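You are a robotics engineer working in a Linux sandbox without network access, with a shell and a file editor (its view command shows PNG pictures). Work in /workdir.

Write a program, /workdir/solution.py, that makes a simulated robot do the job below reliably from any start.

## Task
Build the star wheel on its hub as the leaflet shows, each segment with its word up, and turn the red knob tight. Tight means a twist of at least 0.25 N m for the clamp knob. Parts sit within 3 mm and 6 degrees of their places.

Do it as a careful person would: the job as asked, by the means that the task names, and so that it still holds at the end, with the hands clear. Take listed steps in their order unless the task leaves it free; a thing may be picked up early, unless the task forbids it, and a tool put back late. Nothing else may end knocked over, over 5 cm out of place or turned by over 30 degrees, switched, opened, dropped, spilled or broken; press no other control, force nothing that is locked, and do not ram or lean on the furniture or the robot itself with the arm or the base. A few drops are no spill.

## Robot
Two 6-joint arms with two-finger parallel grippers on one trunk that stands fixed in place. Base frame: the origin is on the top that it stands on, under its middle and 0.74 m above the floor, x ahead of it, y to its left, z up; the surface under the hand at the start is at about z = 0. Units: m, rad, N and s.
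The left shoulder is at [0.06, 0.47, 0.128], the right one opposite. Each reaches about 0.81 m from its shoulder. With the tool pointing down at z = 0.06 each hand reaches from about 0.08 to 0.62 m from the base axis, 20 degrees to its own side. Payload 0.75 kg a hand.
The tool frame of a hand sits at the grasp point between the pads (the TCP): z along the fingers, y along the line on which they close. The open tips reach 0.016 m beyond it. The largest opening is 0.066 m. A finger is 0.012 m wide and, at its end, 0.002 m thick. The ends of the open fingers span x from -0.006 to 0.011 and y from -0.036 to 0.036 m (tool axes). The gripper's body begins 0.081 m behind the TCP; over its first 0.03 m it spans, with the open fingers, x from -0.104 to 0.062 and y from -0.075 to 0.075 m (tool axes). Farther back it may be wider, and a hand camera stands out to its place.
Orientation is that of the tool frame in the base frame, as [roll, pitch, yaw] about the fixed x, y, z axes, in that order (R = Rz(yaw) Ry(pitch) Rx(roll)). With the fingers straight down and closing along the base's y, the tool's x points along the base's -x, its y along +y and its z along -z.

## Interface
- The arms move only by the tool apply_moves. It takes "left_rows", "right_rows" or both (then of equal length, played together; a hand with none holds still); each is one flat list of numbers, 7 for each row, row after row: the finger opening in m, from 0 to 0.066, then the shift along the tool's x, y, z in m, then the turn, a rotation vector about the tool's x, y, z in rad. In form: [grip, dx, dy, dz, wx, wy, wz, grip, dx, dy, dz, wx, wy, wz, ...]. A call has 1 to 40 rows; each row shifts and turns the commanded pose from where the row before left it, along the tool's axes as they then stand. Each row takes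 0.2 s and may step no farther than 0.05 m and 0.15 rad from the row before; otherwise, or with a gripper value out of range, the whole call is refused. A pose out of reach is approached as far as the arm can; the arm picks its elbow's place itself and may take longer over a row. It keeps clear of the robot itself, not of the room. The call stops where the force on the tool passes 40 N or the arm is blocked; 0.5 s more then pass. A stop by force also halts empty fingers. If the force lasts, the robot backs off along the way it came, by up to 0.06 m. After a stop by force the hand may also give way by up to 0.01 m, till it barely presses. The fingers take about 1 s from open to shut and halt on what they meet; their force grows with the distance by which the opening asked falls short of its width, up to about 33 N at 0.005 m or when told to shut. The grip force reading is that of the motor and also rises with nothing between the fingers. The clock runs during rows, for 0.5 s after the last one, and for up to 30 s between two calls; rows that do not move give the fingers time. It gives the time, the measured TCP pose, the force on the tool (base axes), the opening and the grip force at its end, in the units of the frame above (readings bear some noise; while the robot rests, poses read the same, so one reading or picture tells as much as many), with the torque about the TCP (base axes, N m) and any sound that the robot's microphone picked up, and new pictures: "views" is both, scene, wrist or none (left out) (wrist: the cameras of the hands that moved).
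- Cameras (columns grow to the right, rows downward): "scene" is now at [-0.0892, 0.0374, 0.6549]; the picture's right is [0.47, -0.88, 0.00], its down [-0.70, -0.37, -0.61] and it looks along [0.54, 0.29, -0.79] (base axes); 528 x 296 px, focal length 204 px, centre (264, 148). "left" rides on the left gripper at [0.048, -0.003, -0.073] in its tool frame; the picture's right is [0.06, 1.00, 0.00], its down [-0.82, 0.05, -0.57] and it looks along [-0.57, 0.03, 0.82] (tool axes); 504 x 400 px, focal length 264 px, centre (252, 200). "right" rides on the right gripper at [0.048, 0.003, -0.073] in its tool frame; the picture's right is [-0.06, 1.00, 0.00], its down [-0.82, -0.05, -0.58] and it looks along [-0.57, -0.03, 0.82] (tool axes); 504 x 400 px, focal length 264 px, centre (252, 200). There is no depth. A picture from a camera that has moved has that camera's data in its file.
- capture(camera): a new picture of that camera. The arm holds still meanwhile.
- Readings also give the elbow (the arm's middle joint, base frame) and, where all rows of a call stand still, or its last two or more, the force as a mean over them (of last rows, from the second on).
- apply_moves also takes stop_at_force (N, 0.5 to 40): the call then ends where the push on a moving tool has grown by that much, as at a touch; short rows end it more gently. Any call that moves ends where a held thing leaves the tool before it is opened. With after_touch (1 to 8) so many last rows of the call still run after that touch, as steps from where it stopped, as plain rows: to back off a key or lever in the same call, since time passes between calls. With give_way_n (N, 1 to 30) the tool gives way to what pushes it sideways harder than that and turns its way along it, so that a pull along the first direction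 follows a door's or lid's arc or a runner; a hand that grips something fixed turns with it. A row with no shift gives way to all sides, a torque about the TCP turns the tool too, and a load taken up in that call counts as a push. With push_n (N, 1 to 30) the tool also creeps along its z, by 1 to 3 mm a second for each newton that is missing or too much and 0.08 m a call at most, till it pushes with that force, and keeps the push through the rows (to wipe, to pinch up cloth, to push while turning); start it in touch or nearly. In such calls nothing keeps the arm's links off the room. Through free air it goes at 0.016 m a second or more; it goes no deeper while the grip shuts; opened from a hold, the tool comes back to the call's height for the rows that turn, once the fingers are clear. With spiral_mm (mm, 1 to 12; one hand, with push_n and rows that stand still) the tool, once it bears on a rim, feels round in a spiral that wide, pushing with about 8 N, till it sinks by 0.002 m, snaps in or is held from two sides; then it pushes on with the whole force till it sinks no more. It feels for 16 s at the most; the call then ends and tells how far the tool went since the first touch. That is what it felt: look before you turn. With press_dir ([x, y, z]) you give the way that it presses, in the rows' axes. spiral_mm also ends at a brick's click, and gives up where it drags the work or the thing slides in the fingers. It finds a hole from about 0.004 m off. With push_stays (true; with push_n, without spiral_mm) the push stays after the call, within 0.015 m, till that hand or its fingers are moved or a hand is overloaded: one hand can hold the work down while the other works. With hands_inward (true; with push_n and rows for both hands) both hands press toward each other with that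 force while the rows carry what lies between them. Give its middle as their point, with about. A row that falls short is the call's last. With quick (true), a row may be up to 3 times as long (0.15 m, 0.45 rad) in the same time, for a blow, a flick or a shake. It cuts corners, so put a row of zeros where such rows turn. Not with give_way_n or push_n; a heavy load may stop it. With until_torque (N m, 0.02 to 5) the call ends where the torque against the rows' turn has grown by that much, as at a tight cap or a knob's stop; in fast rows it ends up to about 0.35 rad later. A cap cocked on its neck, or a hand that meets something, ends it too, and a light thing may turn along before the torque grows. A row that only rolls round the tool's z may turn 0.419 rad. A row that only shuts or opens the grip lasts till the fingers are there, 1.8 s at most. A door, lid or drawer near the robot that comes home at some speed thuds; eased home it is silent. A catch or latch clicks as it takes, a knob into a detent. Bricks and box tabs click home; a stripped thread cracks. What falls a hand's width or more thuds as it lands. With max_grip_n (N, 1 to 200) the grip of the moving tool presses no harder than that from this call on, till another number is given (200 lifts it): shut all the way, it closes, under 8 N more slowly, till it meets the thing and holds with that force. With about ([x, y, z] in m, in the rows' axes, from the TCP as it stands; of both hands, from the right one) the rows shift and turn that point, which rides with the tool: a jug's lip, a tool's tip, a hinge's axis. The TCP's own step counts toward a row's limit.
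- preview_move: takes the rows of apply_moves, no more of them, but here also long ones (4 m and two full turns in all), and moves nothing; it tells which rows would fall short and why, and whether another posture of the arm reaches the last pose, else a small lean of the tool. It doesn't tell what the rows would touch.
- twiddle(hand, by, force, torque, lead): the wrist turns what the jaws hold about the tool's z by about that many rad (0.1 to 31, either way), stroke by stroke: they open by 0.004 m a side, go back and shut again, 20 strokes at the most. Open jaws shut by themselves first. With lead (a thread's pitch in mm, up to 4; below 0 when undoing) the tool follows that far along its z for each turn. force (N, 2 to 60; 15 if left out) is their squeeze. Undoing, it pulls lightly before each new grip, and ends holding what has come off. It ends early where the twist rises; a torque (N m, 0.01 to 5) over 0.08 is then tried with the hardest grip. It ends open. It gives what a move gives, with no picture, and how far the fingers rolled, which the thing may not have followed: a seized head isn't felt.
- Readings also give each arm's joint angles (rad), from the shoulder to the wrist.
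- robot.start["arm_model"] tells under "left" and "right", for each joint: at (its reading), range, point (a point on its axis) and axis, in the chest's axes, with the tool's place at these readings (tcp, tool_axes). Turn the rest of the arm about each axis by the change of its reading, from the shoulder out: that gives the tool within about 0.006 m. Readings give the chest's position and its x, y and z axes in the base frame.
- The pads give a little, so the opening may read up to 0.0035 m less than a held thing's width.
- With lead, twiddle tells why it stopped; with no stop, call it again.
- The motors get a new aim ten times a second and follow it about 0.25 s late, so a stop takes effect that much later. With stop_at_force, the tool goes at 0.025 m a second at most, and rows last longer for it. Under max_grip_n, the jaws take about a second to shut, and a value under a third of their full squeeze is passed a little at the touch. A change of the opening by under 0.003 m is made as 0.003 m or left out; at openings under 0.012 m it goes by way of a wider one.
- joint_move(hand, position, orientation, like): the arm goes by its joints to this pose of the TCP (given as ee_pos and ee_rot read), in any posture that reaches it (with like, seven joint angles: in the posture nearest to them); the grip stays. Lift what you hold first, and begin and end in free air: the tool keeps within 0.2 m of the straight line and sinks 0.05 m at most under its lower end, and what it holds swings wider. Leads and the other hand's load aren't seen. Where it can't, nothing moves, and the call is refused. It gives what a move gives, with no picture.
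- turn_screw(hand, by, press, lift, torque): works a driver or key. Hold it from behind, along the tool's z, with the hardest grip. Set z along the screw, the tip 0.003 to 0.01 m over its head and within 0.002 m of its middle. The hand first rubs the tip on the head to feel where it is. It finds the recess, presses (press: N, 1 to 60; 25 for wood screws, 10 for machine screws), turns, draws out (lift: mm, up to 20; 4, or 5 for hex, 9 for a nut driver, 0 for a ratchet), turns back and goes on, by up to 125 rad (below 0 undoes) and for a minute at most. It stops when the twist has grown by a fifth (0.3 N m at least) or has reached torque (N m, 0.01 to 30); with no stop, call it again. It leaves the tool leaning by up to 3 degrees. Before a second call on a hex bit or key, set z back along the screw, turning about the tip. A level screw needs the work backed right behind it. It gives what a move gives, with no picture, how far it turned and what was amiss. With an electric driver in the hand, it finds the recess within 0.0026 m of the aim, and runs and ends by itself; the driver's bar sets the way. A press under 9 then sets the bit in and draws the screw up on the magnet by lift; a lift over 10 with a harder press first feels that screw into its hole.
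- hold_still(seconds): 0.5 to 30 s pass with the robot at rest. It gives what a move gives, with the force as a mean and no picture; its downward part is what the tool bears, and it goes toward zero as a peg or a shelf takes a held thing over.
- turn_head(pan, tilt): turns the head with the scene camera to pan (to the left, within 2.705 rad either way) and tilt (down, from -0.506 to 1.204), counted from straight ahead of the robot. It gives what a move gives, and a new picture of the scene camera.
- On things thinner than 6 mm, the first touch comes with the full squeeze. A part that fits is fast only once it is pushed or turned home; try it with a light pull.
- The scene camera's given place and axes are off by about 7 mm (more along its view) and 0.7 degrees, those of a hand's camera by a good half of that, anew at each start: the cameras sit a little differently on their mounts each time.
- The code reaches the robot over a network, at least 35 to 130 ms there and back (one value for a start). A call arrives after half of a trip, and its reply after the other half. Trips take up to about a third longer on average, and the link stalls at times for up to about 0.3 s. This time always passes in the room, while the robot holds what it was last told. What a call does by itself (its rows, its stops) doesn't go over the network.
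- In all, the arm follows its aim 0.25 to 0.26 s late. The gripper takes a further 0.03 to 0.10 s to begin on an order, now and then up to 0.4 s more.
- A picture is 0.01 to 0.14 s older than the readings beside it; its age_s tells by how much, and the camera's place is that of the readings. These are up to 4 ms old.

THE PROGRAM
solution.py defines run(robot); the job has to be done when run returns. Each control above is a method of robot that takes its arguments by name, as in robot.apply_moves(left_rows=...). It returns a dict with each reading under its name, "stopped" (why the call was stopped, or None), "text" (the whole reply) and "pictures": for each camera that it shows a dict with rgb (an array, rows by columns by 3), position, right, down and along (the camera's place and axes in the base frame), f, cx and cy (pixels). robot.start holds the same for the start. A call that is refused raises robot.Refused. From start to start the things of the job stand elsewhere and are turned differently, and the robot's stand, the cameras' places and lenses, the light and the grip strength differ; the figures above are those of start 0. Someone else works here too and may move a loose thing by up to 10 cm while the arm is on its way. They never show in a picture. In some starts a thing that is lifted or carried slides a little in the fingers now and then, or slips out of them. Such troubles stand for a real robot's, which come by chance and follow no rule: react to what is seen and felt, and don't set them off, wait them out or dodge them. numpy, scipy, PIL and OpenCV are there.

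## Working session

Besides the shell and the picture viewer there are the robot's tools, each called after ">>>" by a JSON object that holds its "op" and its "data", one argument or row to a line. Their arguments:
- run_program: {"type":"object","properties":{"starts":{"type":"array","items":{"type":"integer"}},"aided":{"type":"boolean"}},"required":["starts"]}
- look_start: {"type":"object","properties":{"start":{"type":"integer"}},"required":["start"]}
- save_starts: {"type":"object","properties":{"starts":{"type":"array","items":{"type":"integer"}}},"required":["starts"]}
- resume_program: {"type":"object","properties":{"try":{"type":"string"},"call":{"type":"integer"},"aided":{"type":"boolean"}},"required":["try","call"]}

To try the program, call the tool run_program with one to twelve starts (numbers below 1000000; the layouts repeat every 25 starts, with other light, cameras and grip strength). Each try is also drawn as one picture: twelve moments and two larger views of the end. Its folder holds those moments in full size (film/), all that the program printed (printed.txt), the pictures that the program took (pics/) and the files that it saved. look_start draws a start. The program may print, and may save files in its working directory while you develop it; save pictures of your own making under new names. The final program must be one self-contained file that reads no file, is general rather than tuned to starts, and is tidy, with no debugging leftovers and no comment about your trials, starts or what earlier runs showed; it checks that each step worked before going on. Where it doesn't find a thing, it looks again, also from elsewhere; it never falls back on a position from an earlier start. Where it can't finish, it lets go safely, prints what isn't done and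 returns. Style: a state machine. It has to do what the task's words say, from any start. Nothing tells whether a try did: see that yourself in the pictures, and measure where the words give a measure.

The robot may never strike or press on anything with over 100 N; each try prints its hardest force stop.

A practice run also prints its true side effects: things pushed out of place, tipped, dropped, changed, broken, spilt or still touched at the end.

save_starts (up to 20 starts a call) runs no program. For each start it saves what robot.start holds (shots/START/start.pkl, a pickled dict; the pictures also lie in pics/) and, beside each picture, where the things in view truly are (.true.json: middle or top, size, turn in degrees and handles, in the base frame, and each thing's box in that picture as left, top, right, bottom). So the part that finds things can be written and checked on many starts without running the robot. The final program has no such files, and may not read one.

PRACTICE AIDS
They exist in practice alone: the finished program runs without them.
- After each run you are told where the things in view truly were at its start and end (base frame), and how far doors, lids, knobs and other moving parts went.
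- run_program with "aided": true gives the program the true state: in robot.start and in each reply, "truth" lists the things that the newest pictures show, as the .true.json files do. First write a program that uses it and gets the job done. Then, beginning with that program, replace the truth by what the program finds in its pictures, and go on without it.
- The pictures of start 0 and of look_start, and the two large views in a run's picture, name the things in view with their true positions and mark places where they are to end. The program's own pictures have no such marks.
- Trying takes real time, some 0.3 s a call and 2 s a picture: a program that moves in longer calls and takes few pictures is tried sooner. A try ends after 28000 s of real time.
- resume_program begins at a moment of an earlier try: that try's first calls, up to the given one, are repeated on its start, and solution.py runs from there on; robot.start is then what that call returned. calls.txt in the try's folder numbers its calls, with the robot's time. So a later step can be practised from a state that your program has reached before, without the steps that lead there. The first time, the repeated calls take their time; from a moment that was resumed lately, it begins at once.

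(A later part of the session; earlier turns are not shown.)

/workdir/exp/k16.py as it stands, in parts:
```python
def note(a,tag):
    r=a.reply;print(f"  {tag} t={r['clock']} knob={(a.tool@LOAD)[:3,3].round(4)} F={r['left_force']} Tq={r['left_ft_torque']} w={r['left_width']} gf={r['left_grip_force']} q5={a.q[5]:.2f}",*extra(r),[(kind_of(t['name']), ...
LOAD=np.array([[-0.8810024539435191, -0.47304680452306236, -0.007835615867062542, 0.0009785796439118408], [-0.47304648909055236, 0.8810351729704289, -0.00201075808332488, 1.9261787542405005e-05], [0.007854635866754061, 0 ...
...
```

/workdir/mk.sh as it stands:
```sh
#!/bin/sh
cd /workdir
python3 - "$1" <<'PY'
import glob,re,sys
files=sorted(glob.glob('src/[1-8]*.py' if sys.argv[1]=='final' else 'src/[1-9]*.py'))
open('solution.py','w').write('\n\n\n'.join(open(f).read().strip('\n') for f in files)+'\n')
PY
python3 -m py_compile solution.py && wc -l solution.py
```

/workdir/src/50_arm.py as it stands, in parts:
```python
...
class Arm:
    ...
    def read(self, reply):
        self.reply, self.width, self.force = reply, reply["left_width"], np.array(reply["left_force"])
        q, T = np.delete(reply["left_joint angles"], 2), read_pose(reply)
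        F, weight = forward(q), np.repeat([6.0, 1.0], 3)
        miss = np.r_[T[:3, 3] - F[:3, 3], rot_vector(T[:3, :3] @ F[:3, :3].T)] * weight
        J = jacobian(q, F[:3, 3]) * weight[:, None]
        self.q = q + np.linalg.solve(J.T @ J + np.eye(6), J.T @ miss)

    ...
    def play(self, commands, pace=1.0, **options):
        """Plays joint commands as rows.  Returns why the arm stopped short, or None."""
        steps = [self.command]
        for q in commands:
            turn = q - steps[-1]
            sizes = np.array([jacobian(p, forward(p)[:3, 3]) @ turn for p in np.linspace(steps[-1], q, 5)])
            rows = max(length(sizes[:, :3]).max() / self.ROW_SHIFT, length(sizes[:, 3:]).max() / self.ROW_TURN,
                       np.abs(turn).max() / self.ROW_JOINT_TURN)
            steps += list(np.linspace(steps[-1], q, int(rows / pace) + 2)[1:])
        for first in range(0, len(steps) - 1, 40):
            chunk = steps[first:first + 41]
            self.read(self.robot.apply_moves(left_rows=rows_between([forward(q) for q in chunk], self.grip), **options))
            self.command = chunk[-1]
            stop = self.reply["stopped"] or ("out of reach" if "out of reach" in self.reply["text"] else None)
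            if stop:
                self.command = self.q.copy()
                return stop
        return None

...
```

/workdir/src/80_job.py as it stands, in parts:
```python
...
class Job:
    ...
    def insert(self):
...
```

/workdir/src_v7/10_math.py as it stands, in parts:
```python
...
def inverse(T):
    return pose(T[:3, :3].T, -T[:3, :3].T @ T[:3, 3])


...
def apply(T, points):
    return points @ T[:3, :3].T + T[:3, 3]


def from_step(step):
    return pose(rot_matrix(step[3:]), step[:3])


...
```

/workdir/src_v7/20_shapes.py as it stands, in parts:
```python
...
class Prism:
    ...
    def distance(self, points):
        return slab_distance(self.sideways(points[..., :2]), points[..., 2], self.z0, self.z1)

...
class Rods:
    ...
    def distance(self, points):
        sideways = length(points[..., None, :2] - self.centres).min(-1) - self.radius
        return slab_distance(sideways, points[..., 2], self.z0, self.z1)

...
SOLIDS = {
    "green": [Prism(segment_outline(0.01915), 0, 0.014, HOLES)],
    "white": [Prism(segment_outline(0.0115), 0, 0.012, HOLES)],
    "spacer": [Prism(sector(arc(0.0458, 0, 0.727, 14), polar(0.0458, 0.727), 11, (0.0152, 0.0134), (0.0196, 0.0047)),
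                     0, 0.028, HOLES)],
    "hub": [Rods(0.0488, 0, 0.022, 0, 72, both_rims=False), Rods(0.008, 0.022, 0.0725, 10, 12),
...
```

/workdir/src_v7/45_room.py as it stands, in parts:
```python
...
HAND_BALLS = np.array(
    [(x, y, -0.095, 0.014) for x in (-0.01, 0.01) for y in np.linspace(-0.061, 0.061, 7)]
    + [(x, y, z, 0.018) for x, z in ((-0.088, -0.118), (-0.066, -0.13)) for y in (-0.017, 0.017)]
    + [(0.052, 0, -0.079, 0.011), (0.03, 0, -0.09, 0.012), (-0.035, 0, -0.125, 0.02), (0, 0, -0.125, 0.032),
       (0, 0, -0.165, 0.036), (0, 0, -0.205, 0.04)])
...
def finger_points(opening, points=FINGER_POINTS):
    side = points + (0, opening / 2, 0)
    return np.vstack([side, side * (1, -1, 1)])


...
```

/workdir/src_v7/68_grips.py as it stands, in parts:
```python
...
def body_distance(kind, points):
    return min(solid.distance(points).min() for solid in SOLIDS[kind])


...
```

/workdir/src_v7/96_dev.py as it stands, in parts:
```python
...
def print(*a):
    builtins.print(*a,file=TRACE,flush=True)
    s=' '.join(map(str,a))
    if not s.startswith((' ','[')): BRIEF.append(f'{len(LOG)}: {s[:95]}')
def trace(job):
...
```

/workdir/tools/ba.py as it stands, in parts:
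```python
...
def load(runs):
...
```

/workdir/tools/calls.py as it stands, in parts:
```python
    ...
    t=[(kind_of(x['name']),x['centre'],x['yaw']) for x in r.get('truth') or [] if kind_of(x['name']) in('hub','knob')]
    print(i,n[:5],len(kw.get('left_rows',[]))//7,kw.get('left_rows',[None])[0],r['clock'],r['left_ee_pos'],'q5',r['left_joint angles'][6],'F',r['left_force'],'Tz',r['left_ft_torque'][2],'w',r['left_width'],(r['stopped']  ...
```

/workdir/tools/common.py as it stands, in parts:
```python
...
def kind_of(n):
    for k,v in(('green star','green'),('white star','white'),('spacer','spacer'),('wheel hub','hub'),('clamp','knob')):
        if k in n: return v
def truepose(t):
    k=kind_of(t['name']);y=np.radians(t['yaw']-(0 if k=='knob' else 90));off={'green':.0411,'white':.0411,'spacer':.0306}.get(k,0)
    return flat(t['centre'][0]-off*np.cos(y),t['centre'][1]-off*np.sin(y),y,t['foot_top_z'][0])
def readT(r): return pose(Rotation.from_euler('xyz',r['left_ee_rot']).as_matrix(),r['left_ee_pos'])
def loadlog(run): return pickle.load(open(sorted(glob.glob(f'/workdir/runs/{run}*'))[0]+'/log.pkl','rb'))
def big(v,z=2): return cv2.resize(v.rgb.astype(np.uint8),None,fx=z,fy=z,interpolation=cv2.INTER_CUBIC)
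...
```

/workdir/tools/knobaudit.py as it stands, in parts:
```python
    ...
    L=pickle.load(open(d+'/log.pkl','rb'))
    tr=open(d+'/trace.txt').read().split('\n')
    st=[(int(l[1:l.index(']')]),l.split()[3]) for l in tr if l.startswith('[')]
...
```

>>> {"op": "run_program", "data": {
  "starts": [6005,5008,5004,5007],
  "aided": true
}}

```text
start 6005: the program ran to its end; ended at 758 s after 598 calls; force stops 0; side effects: none; picture: runs/039_start6005/film.png
truly, at the start (base frame, m): star wheel hub middle [0.305, 0.245, 0.046], turned -98.0 degrees; green star segment middle [0.227, 0.48, 0.007], turned -172.0 degrees; spacer block middle [0.187, 0.26, 0.014], turned 119.0 degrees; white star segment middle [0.263, 0.084, 0.006], turned 85.0 degrees; green star segment middle [0.384, 0.397, 0.007], turned -94.0 degrees; spacer block middle [0.276, 0.361, 0.014], turned -99.0 degrees; white star segment middle [0.358, -0.015, 0.006], turned -84.0 degrees; green star segment middle [0.488, 0.491, 0.007], turned 106.0 degrees; spacer block middle [0.466, 0.121, 0.014], turned -41.0 degrees; white star segment middle [0.475, 0.0, 0.006], turned -89.0 degrees; clamp knob middle [0.513, 0.25, 0.018], turned 100.0 degrees; solenoid coil middle [0.396, -0.268, 0.015], turned -90.0 degrees; valve island leaflet middle [0.666, -0.452, 0.133], turned -90.0 degrees; blue valve middle [0.292, -0.268, 0.013], turned -90.0 degrees; fittings block middle [0.432, -0.698, 0.01], turned -90.0 degrees; pressure gauge middle [0.46, -0.733, 0.039], turned -90.0 degrees
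truly, at the end (base frame, m): star wheel hub middle [0.306, 0.247, 0.046], turned -95.0 degrees; green star segment middle [0.323, 0.21, 0.029], turned 25.0 degrees; white star segment middle [0.329, 0.28, 0.07], turned 145.0 degrees; green star segment middle [0.265, 0.25, 0.029], turned -95.0 degrees; white star segment middle [0.265, 0.25, 0.07], turned -95.0 degrees; white star segment middle [0.323, 0.21, 0.07], turned 25.0 degrees; clamp knob middle [0.306, 0.247, 0.094], turned 98.0 degrees; solenoid coil middle [0.396, -0.268, 0.015], turned -90.0 degrees; valve island leaflet middle [0.666, -0.452, 0.133], turned -90.0 degrees; blue valve middle [0.292, -0.268, 0.013], turned -90.0 degrees; fittings block middle [0.432, -0.698, 0.01], turned -90.0 degrees; pressure gauge middle [0.46, -0.733, 0.039], turned -90.0 degrees; solenoid coil middle [0.396, -0.208, 0.015], turned -90.0 degrees; red valve middle [0.292, -0.208, 0.013], turned -90.0 degrees; solenoid coil middle [0.396, -0.148, 0.015], turned -90.0 degrees; green valve middle [0.292, -0.148, 0.013], turned -90.0 degrees
599: The star wheel is built and its knob is tight (0.42 N m). {'unsettled': 3, 'nofit': 0, 'empty': 0}

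start 5008: the program ran to its end; ended at 839 s after 631 calls; force stops 0; side effects: none; picture: runs/039_start5008/film.png
truly, at the start (base frame, m): star wheel hub middle [0.377, 0.222, 0.046], turned -90.0 degrees; green star segment middle [0.241, 0.486, 0.007], turned -60.0 degrees; spacer block middle [0.263, 0.301, 0.014], turned -102.0 degrees; white star segment middle [0.192, 0.049, 0.006], turned 124.0 degrees; green star segment middle [0.173, 0.332, 0.007], turned -97.0 degrees; spacer block middle [0.243, 0.187, 0.014], turned -125.0 degrees; white star segment middle [0.33, 0.0, 0.006], turned -91.0 degrees; green star segment middle [0.405, 0.466, 0.007], turned 5.0 degrees; spacer block middle [0.427, 0.329, 0.014], turned 55.0 degrees; white star segment middle [0.463, -0.029, 0.006], turned -103.0 degrees; clamp knob middle [0.484, 0.204, 0.018], turned -71.0 degrees; solenoid coil middle [0.396, -0.268, 0.015], turned -90.0 degrees; valve island leaflet middle [0.666, -0.452, 0.133], turned -90.0 degrees; blue valve middle [0.292, -0.268, 0.013], turned -90.0 degrees; fittings block middle [0.432, -0.698, 0.01], turned -90.0 degrees; pressure gauge middle [0.46, -0.733, 0.039], turned -90.0 degrees
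truly, at the end (base frame, m): star wheel hub middle [0.34, 0.153, 0.046], turned -90.0 degrees; green star segment middle [0.361, 0.189, 0.029], turned 149.0 degrees; white star segment middle [0.361, 0.188, 0.07], turned 150.0 degrees; green star segment middle [0.36, 0.118, 0.029], turned 30.0 degrees; white star segment middle [0.299, 0.153, 0.07], turned -90.0 degrees; green star segment middle [0.299, 0.153, 0.029], turned -90.0 degrees; white star segment middle [0.36, 0.118, 0.07], turned 30.0 degrees; clamp knob middle [0.34, 0.153, 0.094], turned -80.0 degrees; solenoid coil middle [0.396, -0.268, 0.015], turned -90.0 degrees; valve island leaflet middle [0.666, -0.452, 0.133], turned -90.0 degrees; blue valve middle [0.292, -0.268, 0.013], turned -90.0 degrees; fittings block middle [0.432, -0.698, 0.01], turned -90.0 degrees; pressure gauge middle [0.46, -0.733, 0.039], turned -90.0 degrees; solenoid coil middle [0.396, -0.208, 0.015], turned -90.0 degrees; red valve middle [0.292, -0.208, 0.013], turned -90.0 degrees; solenoid coil middle [0.396, -0.148, 0.015], turned -90.0 degrees
632: The star wheel is built and its knob is tight (0.42 N m). {'finder-hub': 1, 'unsettled': 8, 'nofit': 5, 'empty': 0}

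start 5004: the program ran to its end; ended at 873 s after 619 calls; force stops 0; side effects: none; picture: runs/039_start5004/film.png
truly, at the start (base frame, m): star wheel hub middle [0.139, 0.335, 0.046], turned -53.0 degrees; green star segment middle [0.308, 0.481, 0.007], turned -98.0 degrees; spacer block middle [0.318, 0.01, 0.014], turned 102.0 degrees; white star segment middle [0.214, -0.045, 0.006], turned -54.0 degrees; green star segment middle [0.468, 0.311, 0.007], turned -33.0 degrees; spacer block middle [0.319, 0.342, 0.014], turned 18.0 degrees; white star segment middle [0.363, 0.157, 0.006], turned -95.0 degrees; green star segment middle [0.519, 0.509, 0.007], turned 85.0 degrees; spacer block middle [0.343, 0.269, 0.014], turned 174.0 degrees; white star segment middle [0.46, -0.026, 0.006], turned -39.0 degrees; clamp knob middle [0.488, 0.183, 0.018], turned -148.0 degrees; solenoid coil middle [0.396, -0.268, 0.015], turned -90.0 degrees; valve island leaflet middle [0.666, -0.452, 0.133], turned -90.0 degrees; blue valve middle [0.292, -0.268, 0.013], turned -90.0 degrees; fittings block middle [0.432, -0.698, 0.01], turned -90.0 degrees; solenoid coil middle [0.396, -0.208, 0.015], turned -90.0 degrees
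truly, at the end (base frame, m): star wheel hub middle [0.231, 0.241, 0.046], turned -46.0 degrees; green star segment middle [0.271, 0.23, 0.029], turned 74.0 degrees; white star segment middle [0.271, 0.23, 0.07], turned 74.0 degrees; green star segment middle [0.202, 0.213, 0.029], turned -46.0 degrees; white star segment middle [0.202, 0.212, 0.07], turned -46.0 degrees; green star segment middle [0.222, 0.281, 0.029], turned -165.0 degrees; white star segment middle [0.222, 0.281, 0.07], turned -166.0 degrees; clamp knob middle [0.231, 0.241, 0.094], turned -154.0 degrees; solenoid coil middle [0.396, -0.268, 0.015], turned -90.0 degrees; valve island leaflet middle [0.666, -0.452, 0.133], turned -90.0 degrees; blue valve middle [0.292, -0.268, 0.013], turned -90.0 degrees; fittings block middle [0.432, -0.698, 0.01], turned -90.0 degrees; solenoid coil middle [0.396, -0.208, 0.015], turned -90.0 degrees; red valve middle [0.292, -0.208, 0.013], turned -90.0 degrees; solenoid coil middle [0.396, -0.148, 0.015], turned -90.0 degrees; green valve middle [0.292, -0.148, 0.013], turned -90.0 degrees
93: The green segment is no longer where it was.
620: The star wheel is built and its knob is tight (0.44 N m). {'unsettled': 4, 'nofit': 2, 'empty': 0}

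start 5007: the program ran to its end; ended at 780 s after 642 calls; force stops 0; side effects: none; picture: runs/039_start5007/film.png
truly, at the start (base frame, m): star wheel hub middle [0.373, 0.199, 0.046], turned -82.0 degrees; green star segment middle [0.205, 0.388, 0.007], turned 164.0 degrees; spacer block middle [0.219, 0.208, 0.014], turned 139.0 degrees; white star segment middle [0.158, -0.005, 0.006], turned 155.0 degrees; green star segment middle [0.356, 0.359, 0.007], turned -107.0 degrees; spacer block middle [0.146, 0.121, 0.014], turned -95.0 degrees; white star segment middle [0.326, 0.036, 0.006], turned -86.0 degrees; green star segment middle [0.491, 0.497, 0.007], turned 103.0 degrees; spacer block middle [0.492, 0.159, 0.014], turned -140.0 degrees; white star segment middle [0.447, 0.038, 0.006], turned -113.0 degrees; clamp knob middle [0.486, 0.38, 0.018], turned 178.0 degrees; solenoid coil middle [0.396, -0.268, 0.015], turned -90.0 degrees; valve island leaflet middle [0.666, -0.452, 0.133], turned -90.0 degrees; blue valve middle [0.292, -0.268, 0.013], turned -90.0 degrees; fittings block middle [0.432, -0.698, 0.01], turned -90.0 degrees; pressure gauge middle [0.46, -0.733, 0.039], turned -90.0 degrees
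truly, at the end (base frame, m): star wheel hub middle [0.371, 0.201, 0.046], turned -80.0 degrees; green star segment middle [0.385, 0.24, 0.029], turned 160.0 degrees; white star segment middle [0.385, 0.239, 0.07], turned 160.0 degrees; green star segment middle [0.33, 0.194, 0.029], turned -80.0 degrees; white star segment middle [0.33, 0.193, 0.07], turned -80.0 degrees; white star segment middle [0.397, 0.17, 0.07], turned 40.0 degrees; clamp knob middle [0.371, 0.201, 0.094], turned 112.0 degrees; solenoid coil middle [0.396, -0.268, 0.015], turned -90.0 degrees; valve island leaflet middle [0.666, -0.452, 0.133], turned -90.0 degrees; blue valve middle [0.292, -0.268, 0.013], turned -90.0 degrees; fittings block middle [0.432, -0.698, 0.01], turned -90.0 degrees; pressure gauge middle [0.46, -0.733, 0.039], turned -90.0 degrees; solenoid coil middle [0.396, -0.208, 0.015], turned -90.0 degrees; red valve middle [0.292, -0.208, 0.013], turned -90.0 degrees; solenoid coil middle [0.396, -0.148, 0.015], turned -90.0 degrees; green valve middle [0.292, -0.148, 0.013], turned -90.0 degrees
643: The star wheel is built and its knob is tight (0.44 N m). {'unsettled': 7, 'nofit': 0, 'empty': 0}
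```

```bash
cd /workdir && python3 tools/knobaudit.py 039 && cat > /tmp/h.py <<'EOF'
import sys;sys.path.insert(0,'/workdir/tools')
from common import *
def check(run,i):
    L=loadlog(run)
    j=max(k for k in range(i) if 'left_ee_pos' in L[k][2])
    a,(n,kw,b)=L[j][2],L[i]
    hub=[x for k in range(i) for x in (L[k][2].get('truth') or []) if kind_of(x['name'])=='hub'][-1]
    T=readT(a);rows=np.reshape(kw['left_rows'],(-1,7));H=truepose(hub);best=9;low=9
    for r in rows:
        for s in range(4):
            T=T@from_step(r[1:]/4)
            P=apply(T,finger_points(0.066));B=apply(T,HAND_BALLS[:,:3])
            d=min(body_distance('hub',apply(inverse(H),P)),min(min(s_.distance(apply(inverse(H),B[k:k+1]))[0] for s_ in SOLIDS['hub'])-HAND_BALLS[k,3] for k in range(len(B))))
            best=min(best,d);low=min(low,P[:,2].min())
    print(run,i,'least gap hand-hub',round(best,3),'lowest tip',round(low,3))
for run,i in [x.split(':') for x in sys.argv[1:]]: check(run,int(i))
EOF
python3 /tmp/h.py 038_start5008:11 038_start6019:13
```

```text
039_start5004 drift while screwing 2 5 [(42, 'PARK', 127, 0)] {'SCREW': 27, 'TIGHTEN': 26}
039_start5007 drift while screwing 1 2 [] {'SCREW': 28, 'TIGHTEN': 30}
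039_start5008 drift while screwing 0 0 [(11, 'INSPECT', 80, -1)] {'SCREW': 28, 'TIGHTEN': 23}
039_start6005 drift while screwing 1 3 [] {'SCREW': 28, 'TIGHTEN': 27}
038_start5008 11 least gap hand-hub 0.025 lowest tip 0.1
038_start6019 13 least gap hand-hub 0.049 lowest tip 0.119
```

```bash
cd /workdir && cat > tools/knocks.py <<'EOF'
import sys;sys.path.insert(0,'/workdir/tools')
from common import *
def gap(a,kw,t):
    k=kind_of(t['name']);T=readT(a);H=truepose(t);best=9
    for r in np.reshape(kw.get('left_rows',[a['left_width']]+[0]*6),(-1,7)):
        for s in range(3):
            T=T@from_step(r[1:]/3)
            P=apply(T,finger_points(max(r[0],a['left_width'])));B=apply(T,HAND_BALLS[:,:3])
            best=min(best,body_distance(k,apply(inverse(H),P)),(np.min([s_.distance(apply(inverse(H),B)) for s_ in SOLIDS[k]],0)-HAND_BALLS[:,3]).min())
    return best
for d in sorted(sum((glob.glob(f'/workdir/runs/{p}*') for p in sys.argv[1:]),[])):
    L=pickle.load(open(d+'/log.pkl','rb'))
    tr=open(d+'/trace.txt').read().split('\n')
    st=[(int(l[1:l.index(']')]),l.split()[3]) for l in tr if l.startswith('[')]
    state=lambda i:[n for a,n in st if a<=i][-1] if i>=st[0][0] else ''
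    ev=[];prev=None;pt=None
    for i,(n,kw,r) in enumerate(L):
        t=r.get('truth')
        if n=='apply_moves' and pt and t and [x['name'] for x in t]==[x['name'] for x in pt]:
            for x,y in zip(pt,t):
                dist=np.linalg.norm(np.subtract(x['centre'],y['centre']));k=kind_of(x['name'])
                if dist>0.006 and x['foot_top_z'][0]<0.002 and state(i) not in('DRAG',):
                    if k is None: ev.append((i,state(i),x['name'],round(dist*1000)));continue
                    g=gap(prev,kw,x)
                    held=prev['left_grip_force']>8 and prev['left_width']>0.005 and np.linalg.norm(np.subtract(x['centre'],prev['left_ee_pos']))<0.05
                    if not held: ev.append((i,state(i),k,f'{dist*1000:.0f}mm',f'gap{g*1000:.0f}'))
        if 'left_ee_pos' in r: prev=r
        pt=t
    print(d[-13:],ev)
EOF
python3 tools/knocks.py 034 036 038 039
```

```text
034_start5000 [(122, 'GRASP', 'green', '45mm', 'gap-3'), (259, 'GRASP', 'solenoid coil', 120), (259, 'GRASP', 'solenoid coil', 120)]
034_start5003 [(393, 'INSERT', 'solenoid coil', 60), (393, 'INSERT', 'solenoid coil', 60), (416, 'INSERT', 'solenoid coil', 60), (416, 'INSERT', 'solenoid coil', 60), (469, 'SCREW', 'solenoid coil', 60), (469, 'SCREW', 'solenoid coil', 60)]
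034_start5004 [(382, 'GRASP', 'white', '50mm', 'gap-3'), (575, 'TIGHTEN', 'hub', '8mm', 'gap5'), (581, 'TIGHTEN', 'hub', '6mm', 'gap7')]
034_start5005 [(116, 'GRASP', 'green', '45mm', 'gap-1'), (209, 'REACH', 'solenoid coil', 120), (209, 'REACH', 'solenoid coil', 120), (213, 'REACH', 'solenoid coil', 120), (213, 'REACH', 'solenoid coil', 120), (215, 'REACH', 'solenoid coil', 120), (215, 'REACH', 'solenoid coil', 120), (220, 'GRASP', 'solenoid coil', 120), (220, 'GRASP', 'solenoid coil', 120)]
034_start5007 [(119, 'REACH', 'green', '66mm', 'gap29')]
034_start5008 [(235, 'RECOVER', 'solenoid coil', 60)]
034_start5009 [(401, 'PARK', 'solenoid coil', 60), (401, 'PARK', 'solenoid coil', 60), (403, 'PARK', 'solenoid coil', 60), (403, 'PARK', 'solenoid coil', 60), (404, 'REACH', 'solenoid coil', 60), (404, 'REACH', 'solenoid coil', 60), (496, 'SCREW', 'solenoid coil', 60), (496, 'SCREW', 'solenoid coil', 60), (499, 'SCREW', 'solenoid coil', 60), (499, 'SCREW', 'solenoid coil', 60), (510, 'SCREW', 'solenoid coil', 60), (510, 'SCREW', 'solenoid coil', 60), (519, 'SCREW', 'solenoid coil', 60), (519, 'SCREW', 'solenoid coil', 60), (522, 'SCREW', 'solenoid coil', 60), (522, 'SCREW', 'solenoid coil', 60), (539, 'SCREW', 'solenoid coil', 60), (539, 'SCREW', 'solenoid coil', 60), (541, 'SCREW', 'solenoid coil', 60), (541, 'SCREW', 'solenoid coil', 60), (546, 'SCREW', 'solenoid coil', 60), (546, 'SCREW', 'solenoid coil', 60), (547, 'SCREW', 'solenoid coil', 60), (547, 'SCREW', 'solenoid coil', 60), (555, 'SCREW', 'solenoid coil', 60), (555, 'SCREW', 'solenoid coil', 60), (558, 'SCREW', 'solenoid coil', 60), (558, 'SCREW', 'solenoid coil', 60), (563, 'SCREW', 'solenoid coil', 60), (563, 'SCREW', 'solenoid coil', 60), (565, 'SCREW', 'solenoid coil', 60), (565, 'SCREW', 'solenoid coil', 60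), (584, 'SCREW', 'solenoid coil', 60), (584, 'SCREW', 'solenoid coil', 60), (596, 'SCREW', 'solenoid coil', 60), (596, 'SCREW', 'solenoid coil', 60), (597, 'SCREW', 'solenoid coil', 60), (597, 'SCREW', 'solenoid coil', 60), (603, 'TIGHTEN', 'solenoid coil', 60), (603, 'TIGHTEN', 'solenoid coil', 60), (605, 'TIGHTEN', 'solenoid coil', 60), (605, 'TIGHTEN', 'solenoid coil', 60)]
034_start5010 []
034_start5012 [(363, 'INSERT', 'solenoid coil', 120), (363, 'INSERT', 'solenoid coil', 120), (364, 'INSERT', 'solenoid coil', 120), (364, 'INSERT', 'solenoid coil', 120)]
034_start5016 []
034_start5017 [(335, 'REACH', 'solenoid coil', 60), (335, 'REACH', 'solenoid coil', 60), (338, 'REACH', 'solenoid coil', 60), (338, 'REACH', 'solenoid coil', 60)]
034_start5019 [(30, 'REACH', 'green', '63mm', 'gap38'), (31, 'REACH', 'green', '36mm', 'gap14')]
036_start6000 [(163, 'GRASP', 'green', '45mm', 'gap-2'), (285, 'REACH', 'solenoid coil', 120), (285, 'REACH', 'solenoid coil', 120), (292, 'GRASP', 'solenoid coil', 120), (292, 'GRASP', 'solenoid coil', 120)]
036_start6005 [(110, 'GRASP', 'green', '45mm', 'gap-1'), (206, 'REACH', 'solenoid coil', 120), (206, 'REACH', 'solenoid coil', 120), (212, 'GRASP', 'solenoid coil', 120), (212, 'GRASP', 'solenoid coil', 120)]
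036_start6019 []
038_start5007 [(122, 'GRASP', 'green', '33mm', 'gap-4')]
038_start5008 []
038_start6005 [(122, 'GRASP', 'green', '46mm', 'gap-1'), (209, 'REACH', 'solenoid coil', 120), (209, 'REACH', 'solenoid coil', 120), (215, 'GRASP', 'solenoid coil', 120), (215, 'GRASP', 'solenoid coil', 120), (549, 'SCREW', 'hub', '60mm', 'gap7')]
038_start6019 [(13, 'INSPECT', 'hub', '80mm', 'gap49'), (395, 'REACH', 'solenoid coil', 60), (395, 'REACH', 'solenoid coil', 60)]
039_start5004 [(90, 'REACH', 'green', '52mm', 'gap27'), (377, 'GRASP', 'white', '47mm', 'gap-4')]
039_start5007 [(122, 'GRASP', 'green', '33mm', 'gap-3')]
039_start5008 []
039_start6005 [(125, 'GRASP', 'green', '45mm', 'gap-1'), (214, 'REACH', 'solenoid coil', 120), (214, 'REACH', 'solenoid coil', 120), (217, 'REACH', 'solenoid coil', 120), (217, 'REACH', 'solenoid coil', 120), (218, 'REACH', 'solenoid coil', 120), (218, 'REACH', 'solenoid coil', 120), (222, 'GRASP', 'solenoid coil', 120), (222, 'GRASP', 'solenoid coil', 120)]
```

```bash
cd /workdir && ./mk.sh final && cp solution.py final_v3.py && cp -r src src_v8 && awk 'length>120' solution.py | wc -l && grep -n "truth\|open(\|pickle" solution.py; python3 -m pyflakes solution.py 2>/dev/null
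```

```text
2420 solution.py
0
```

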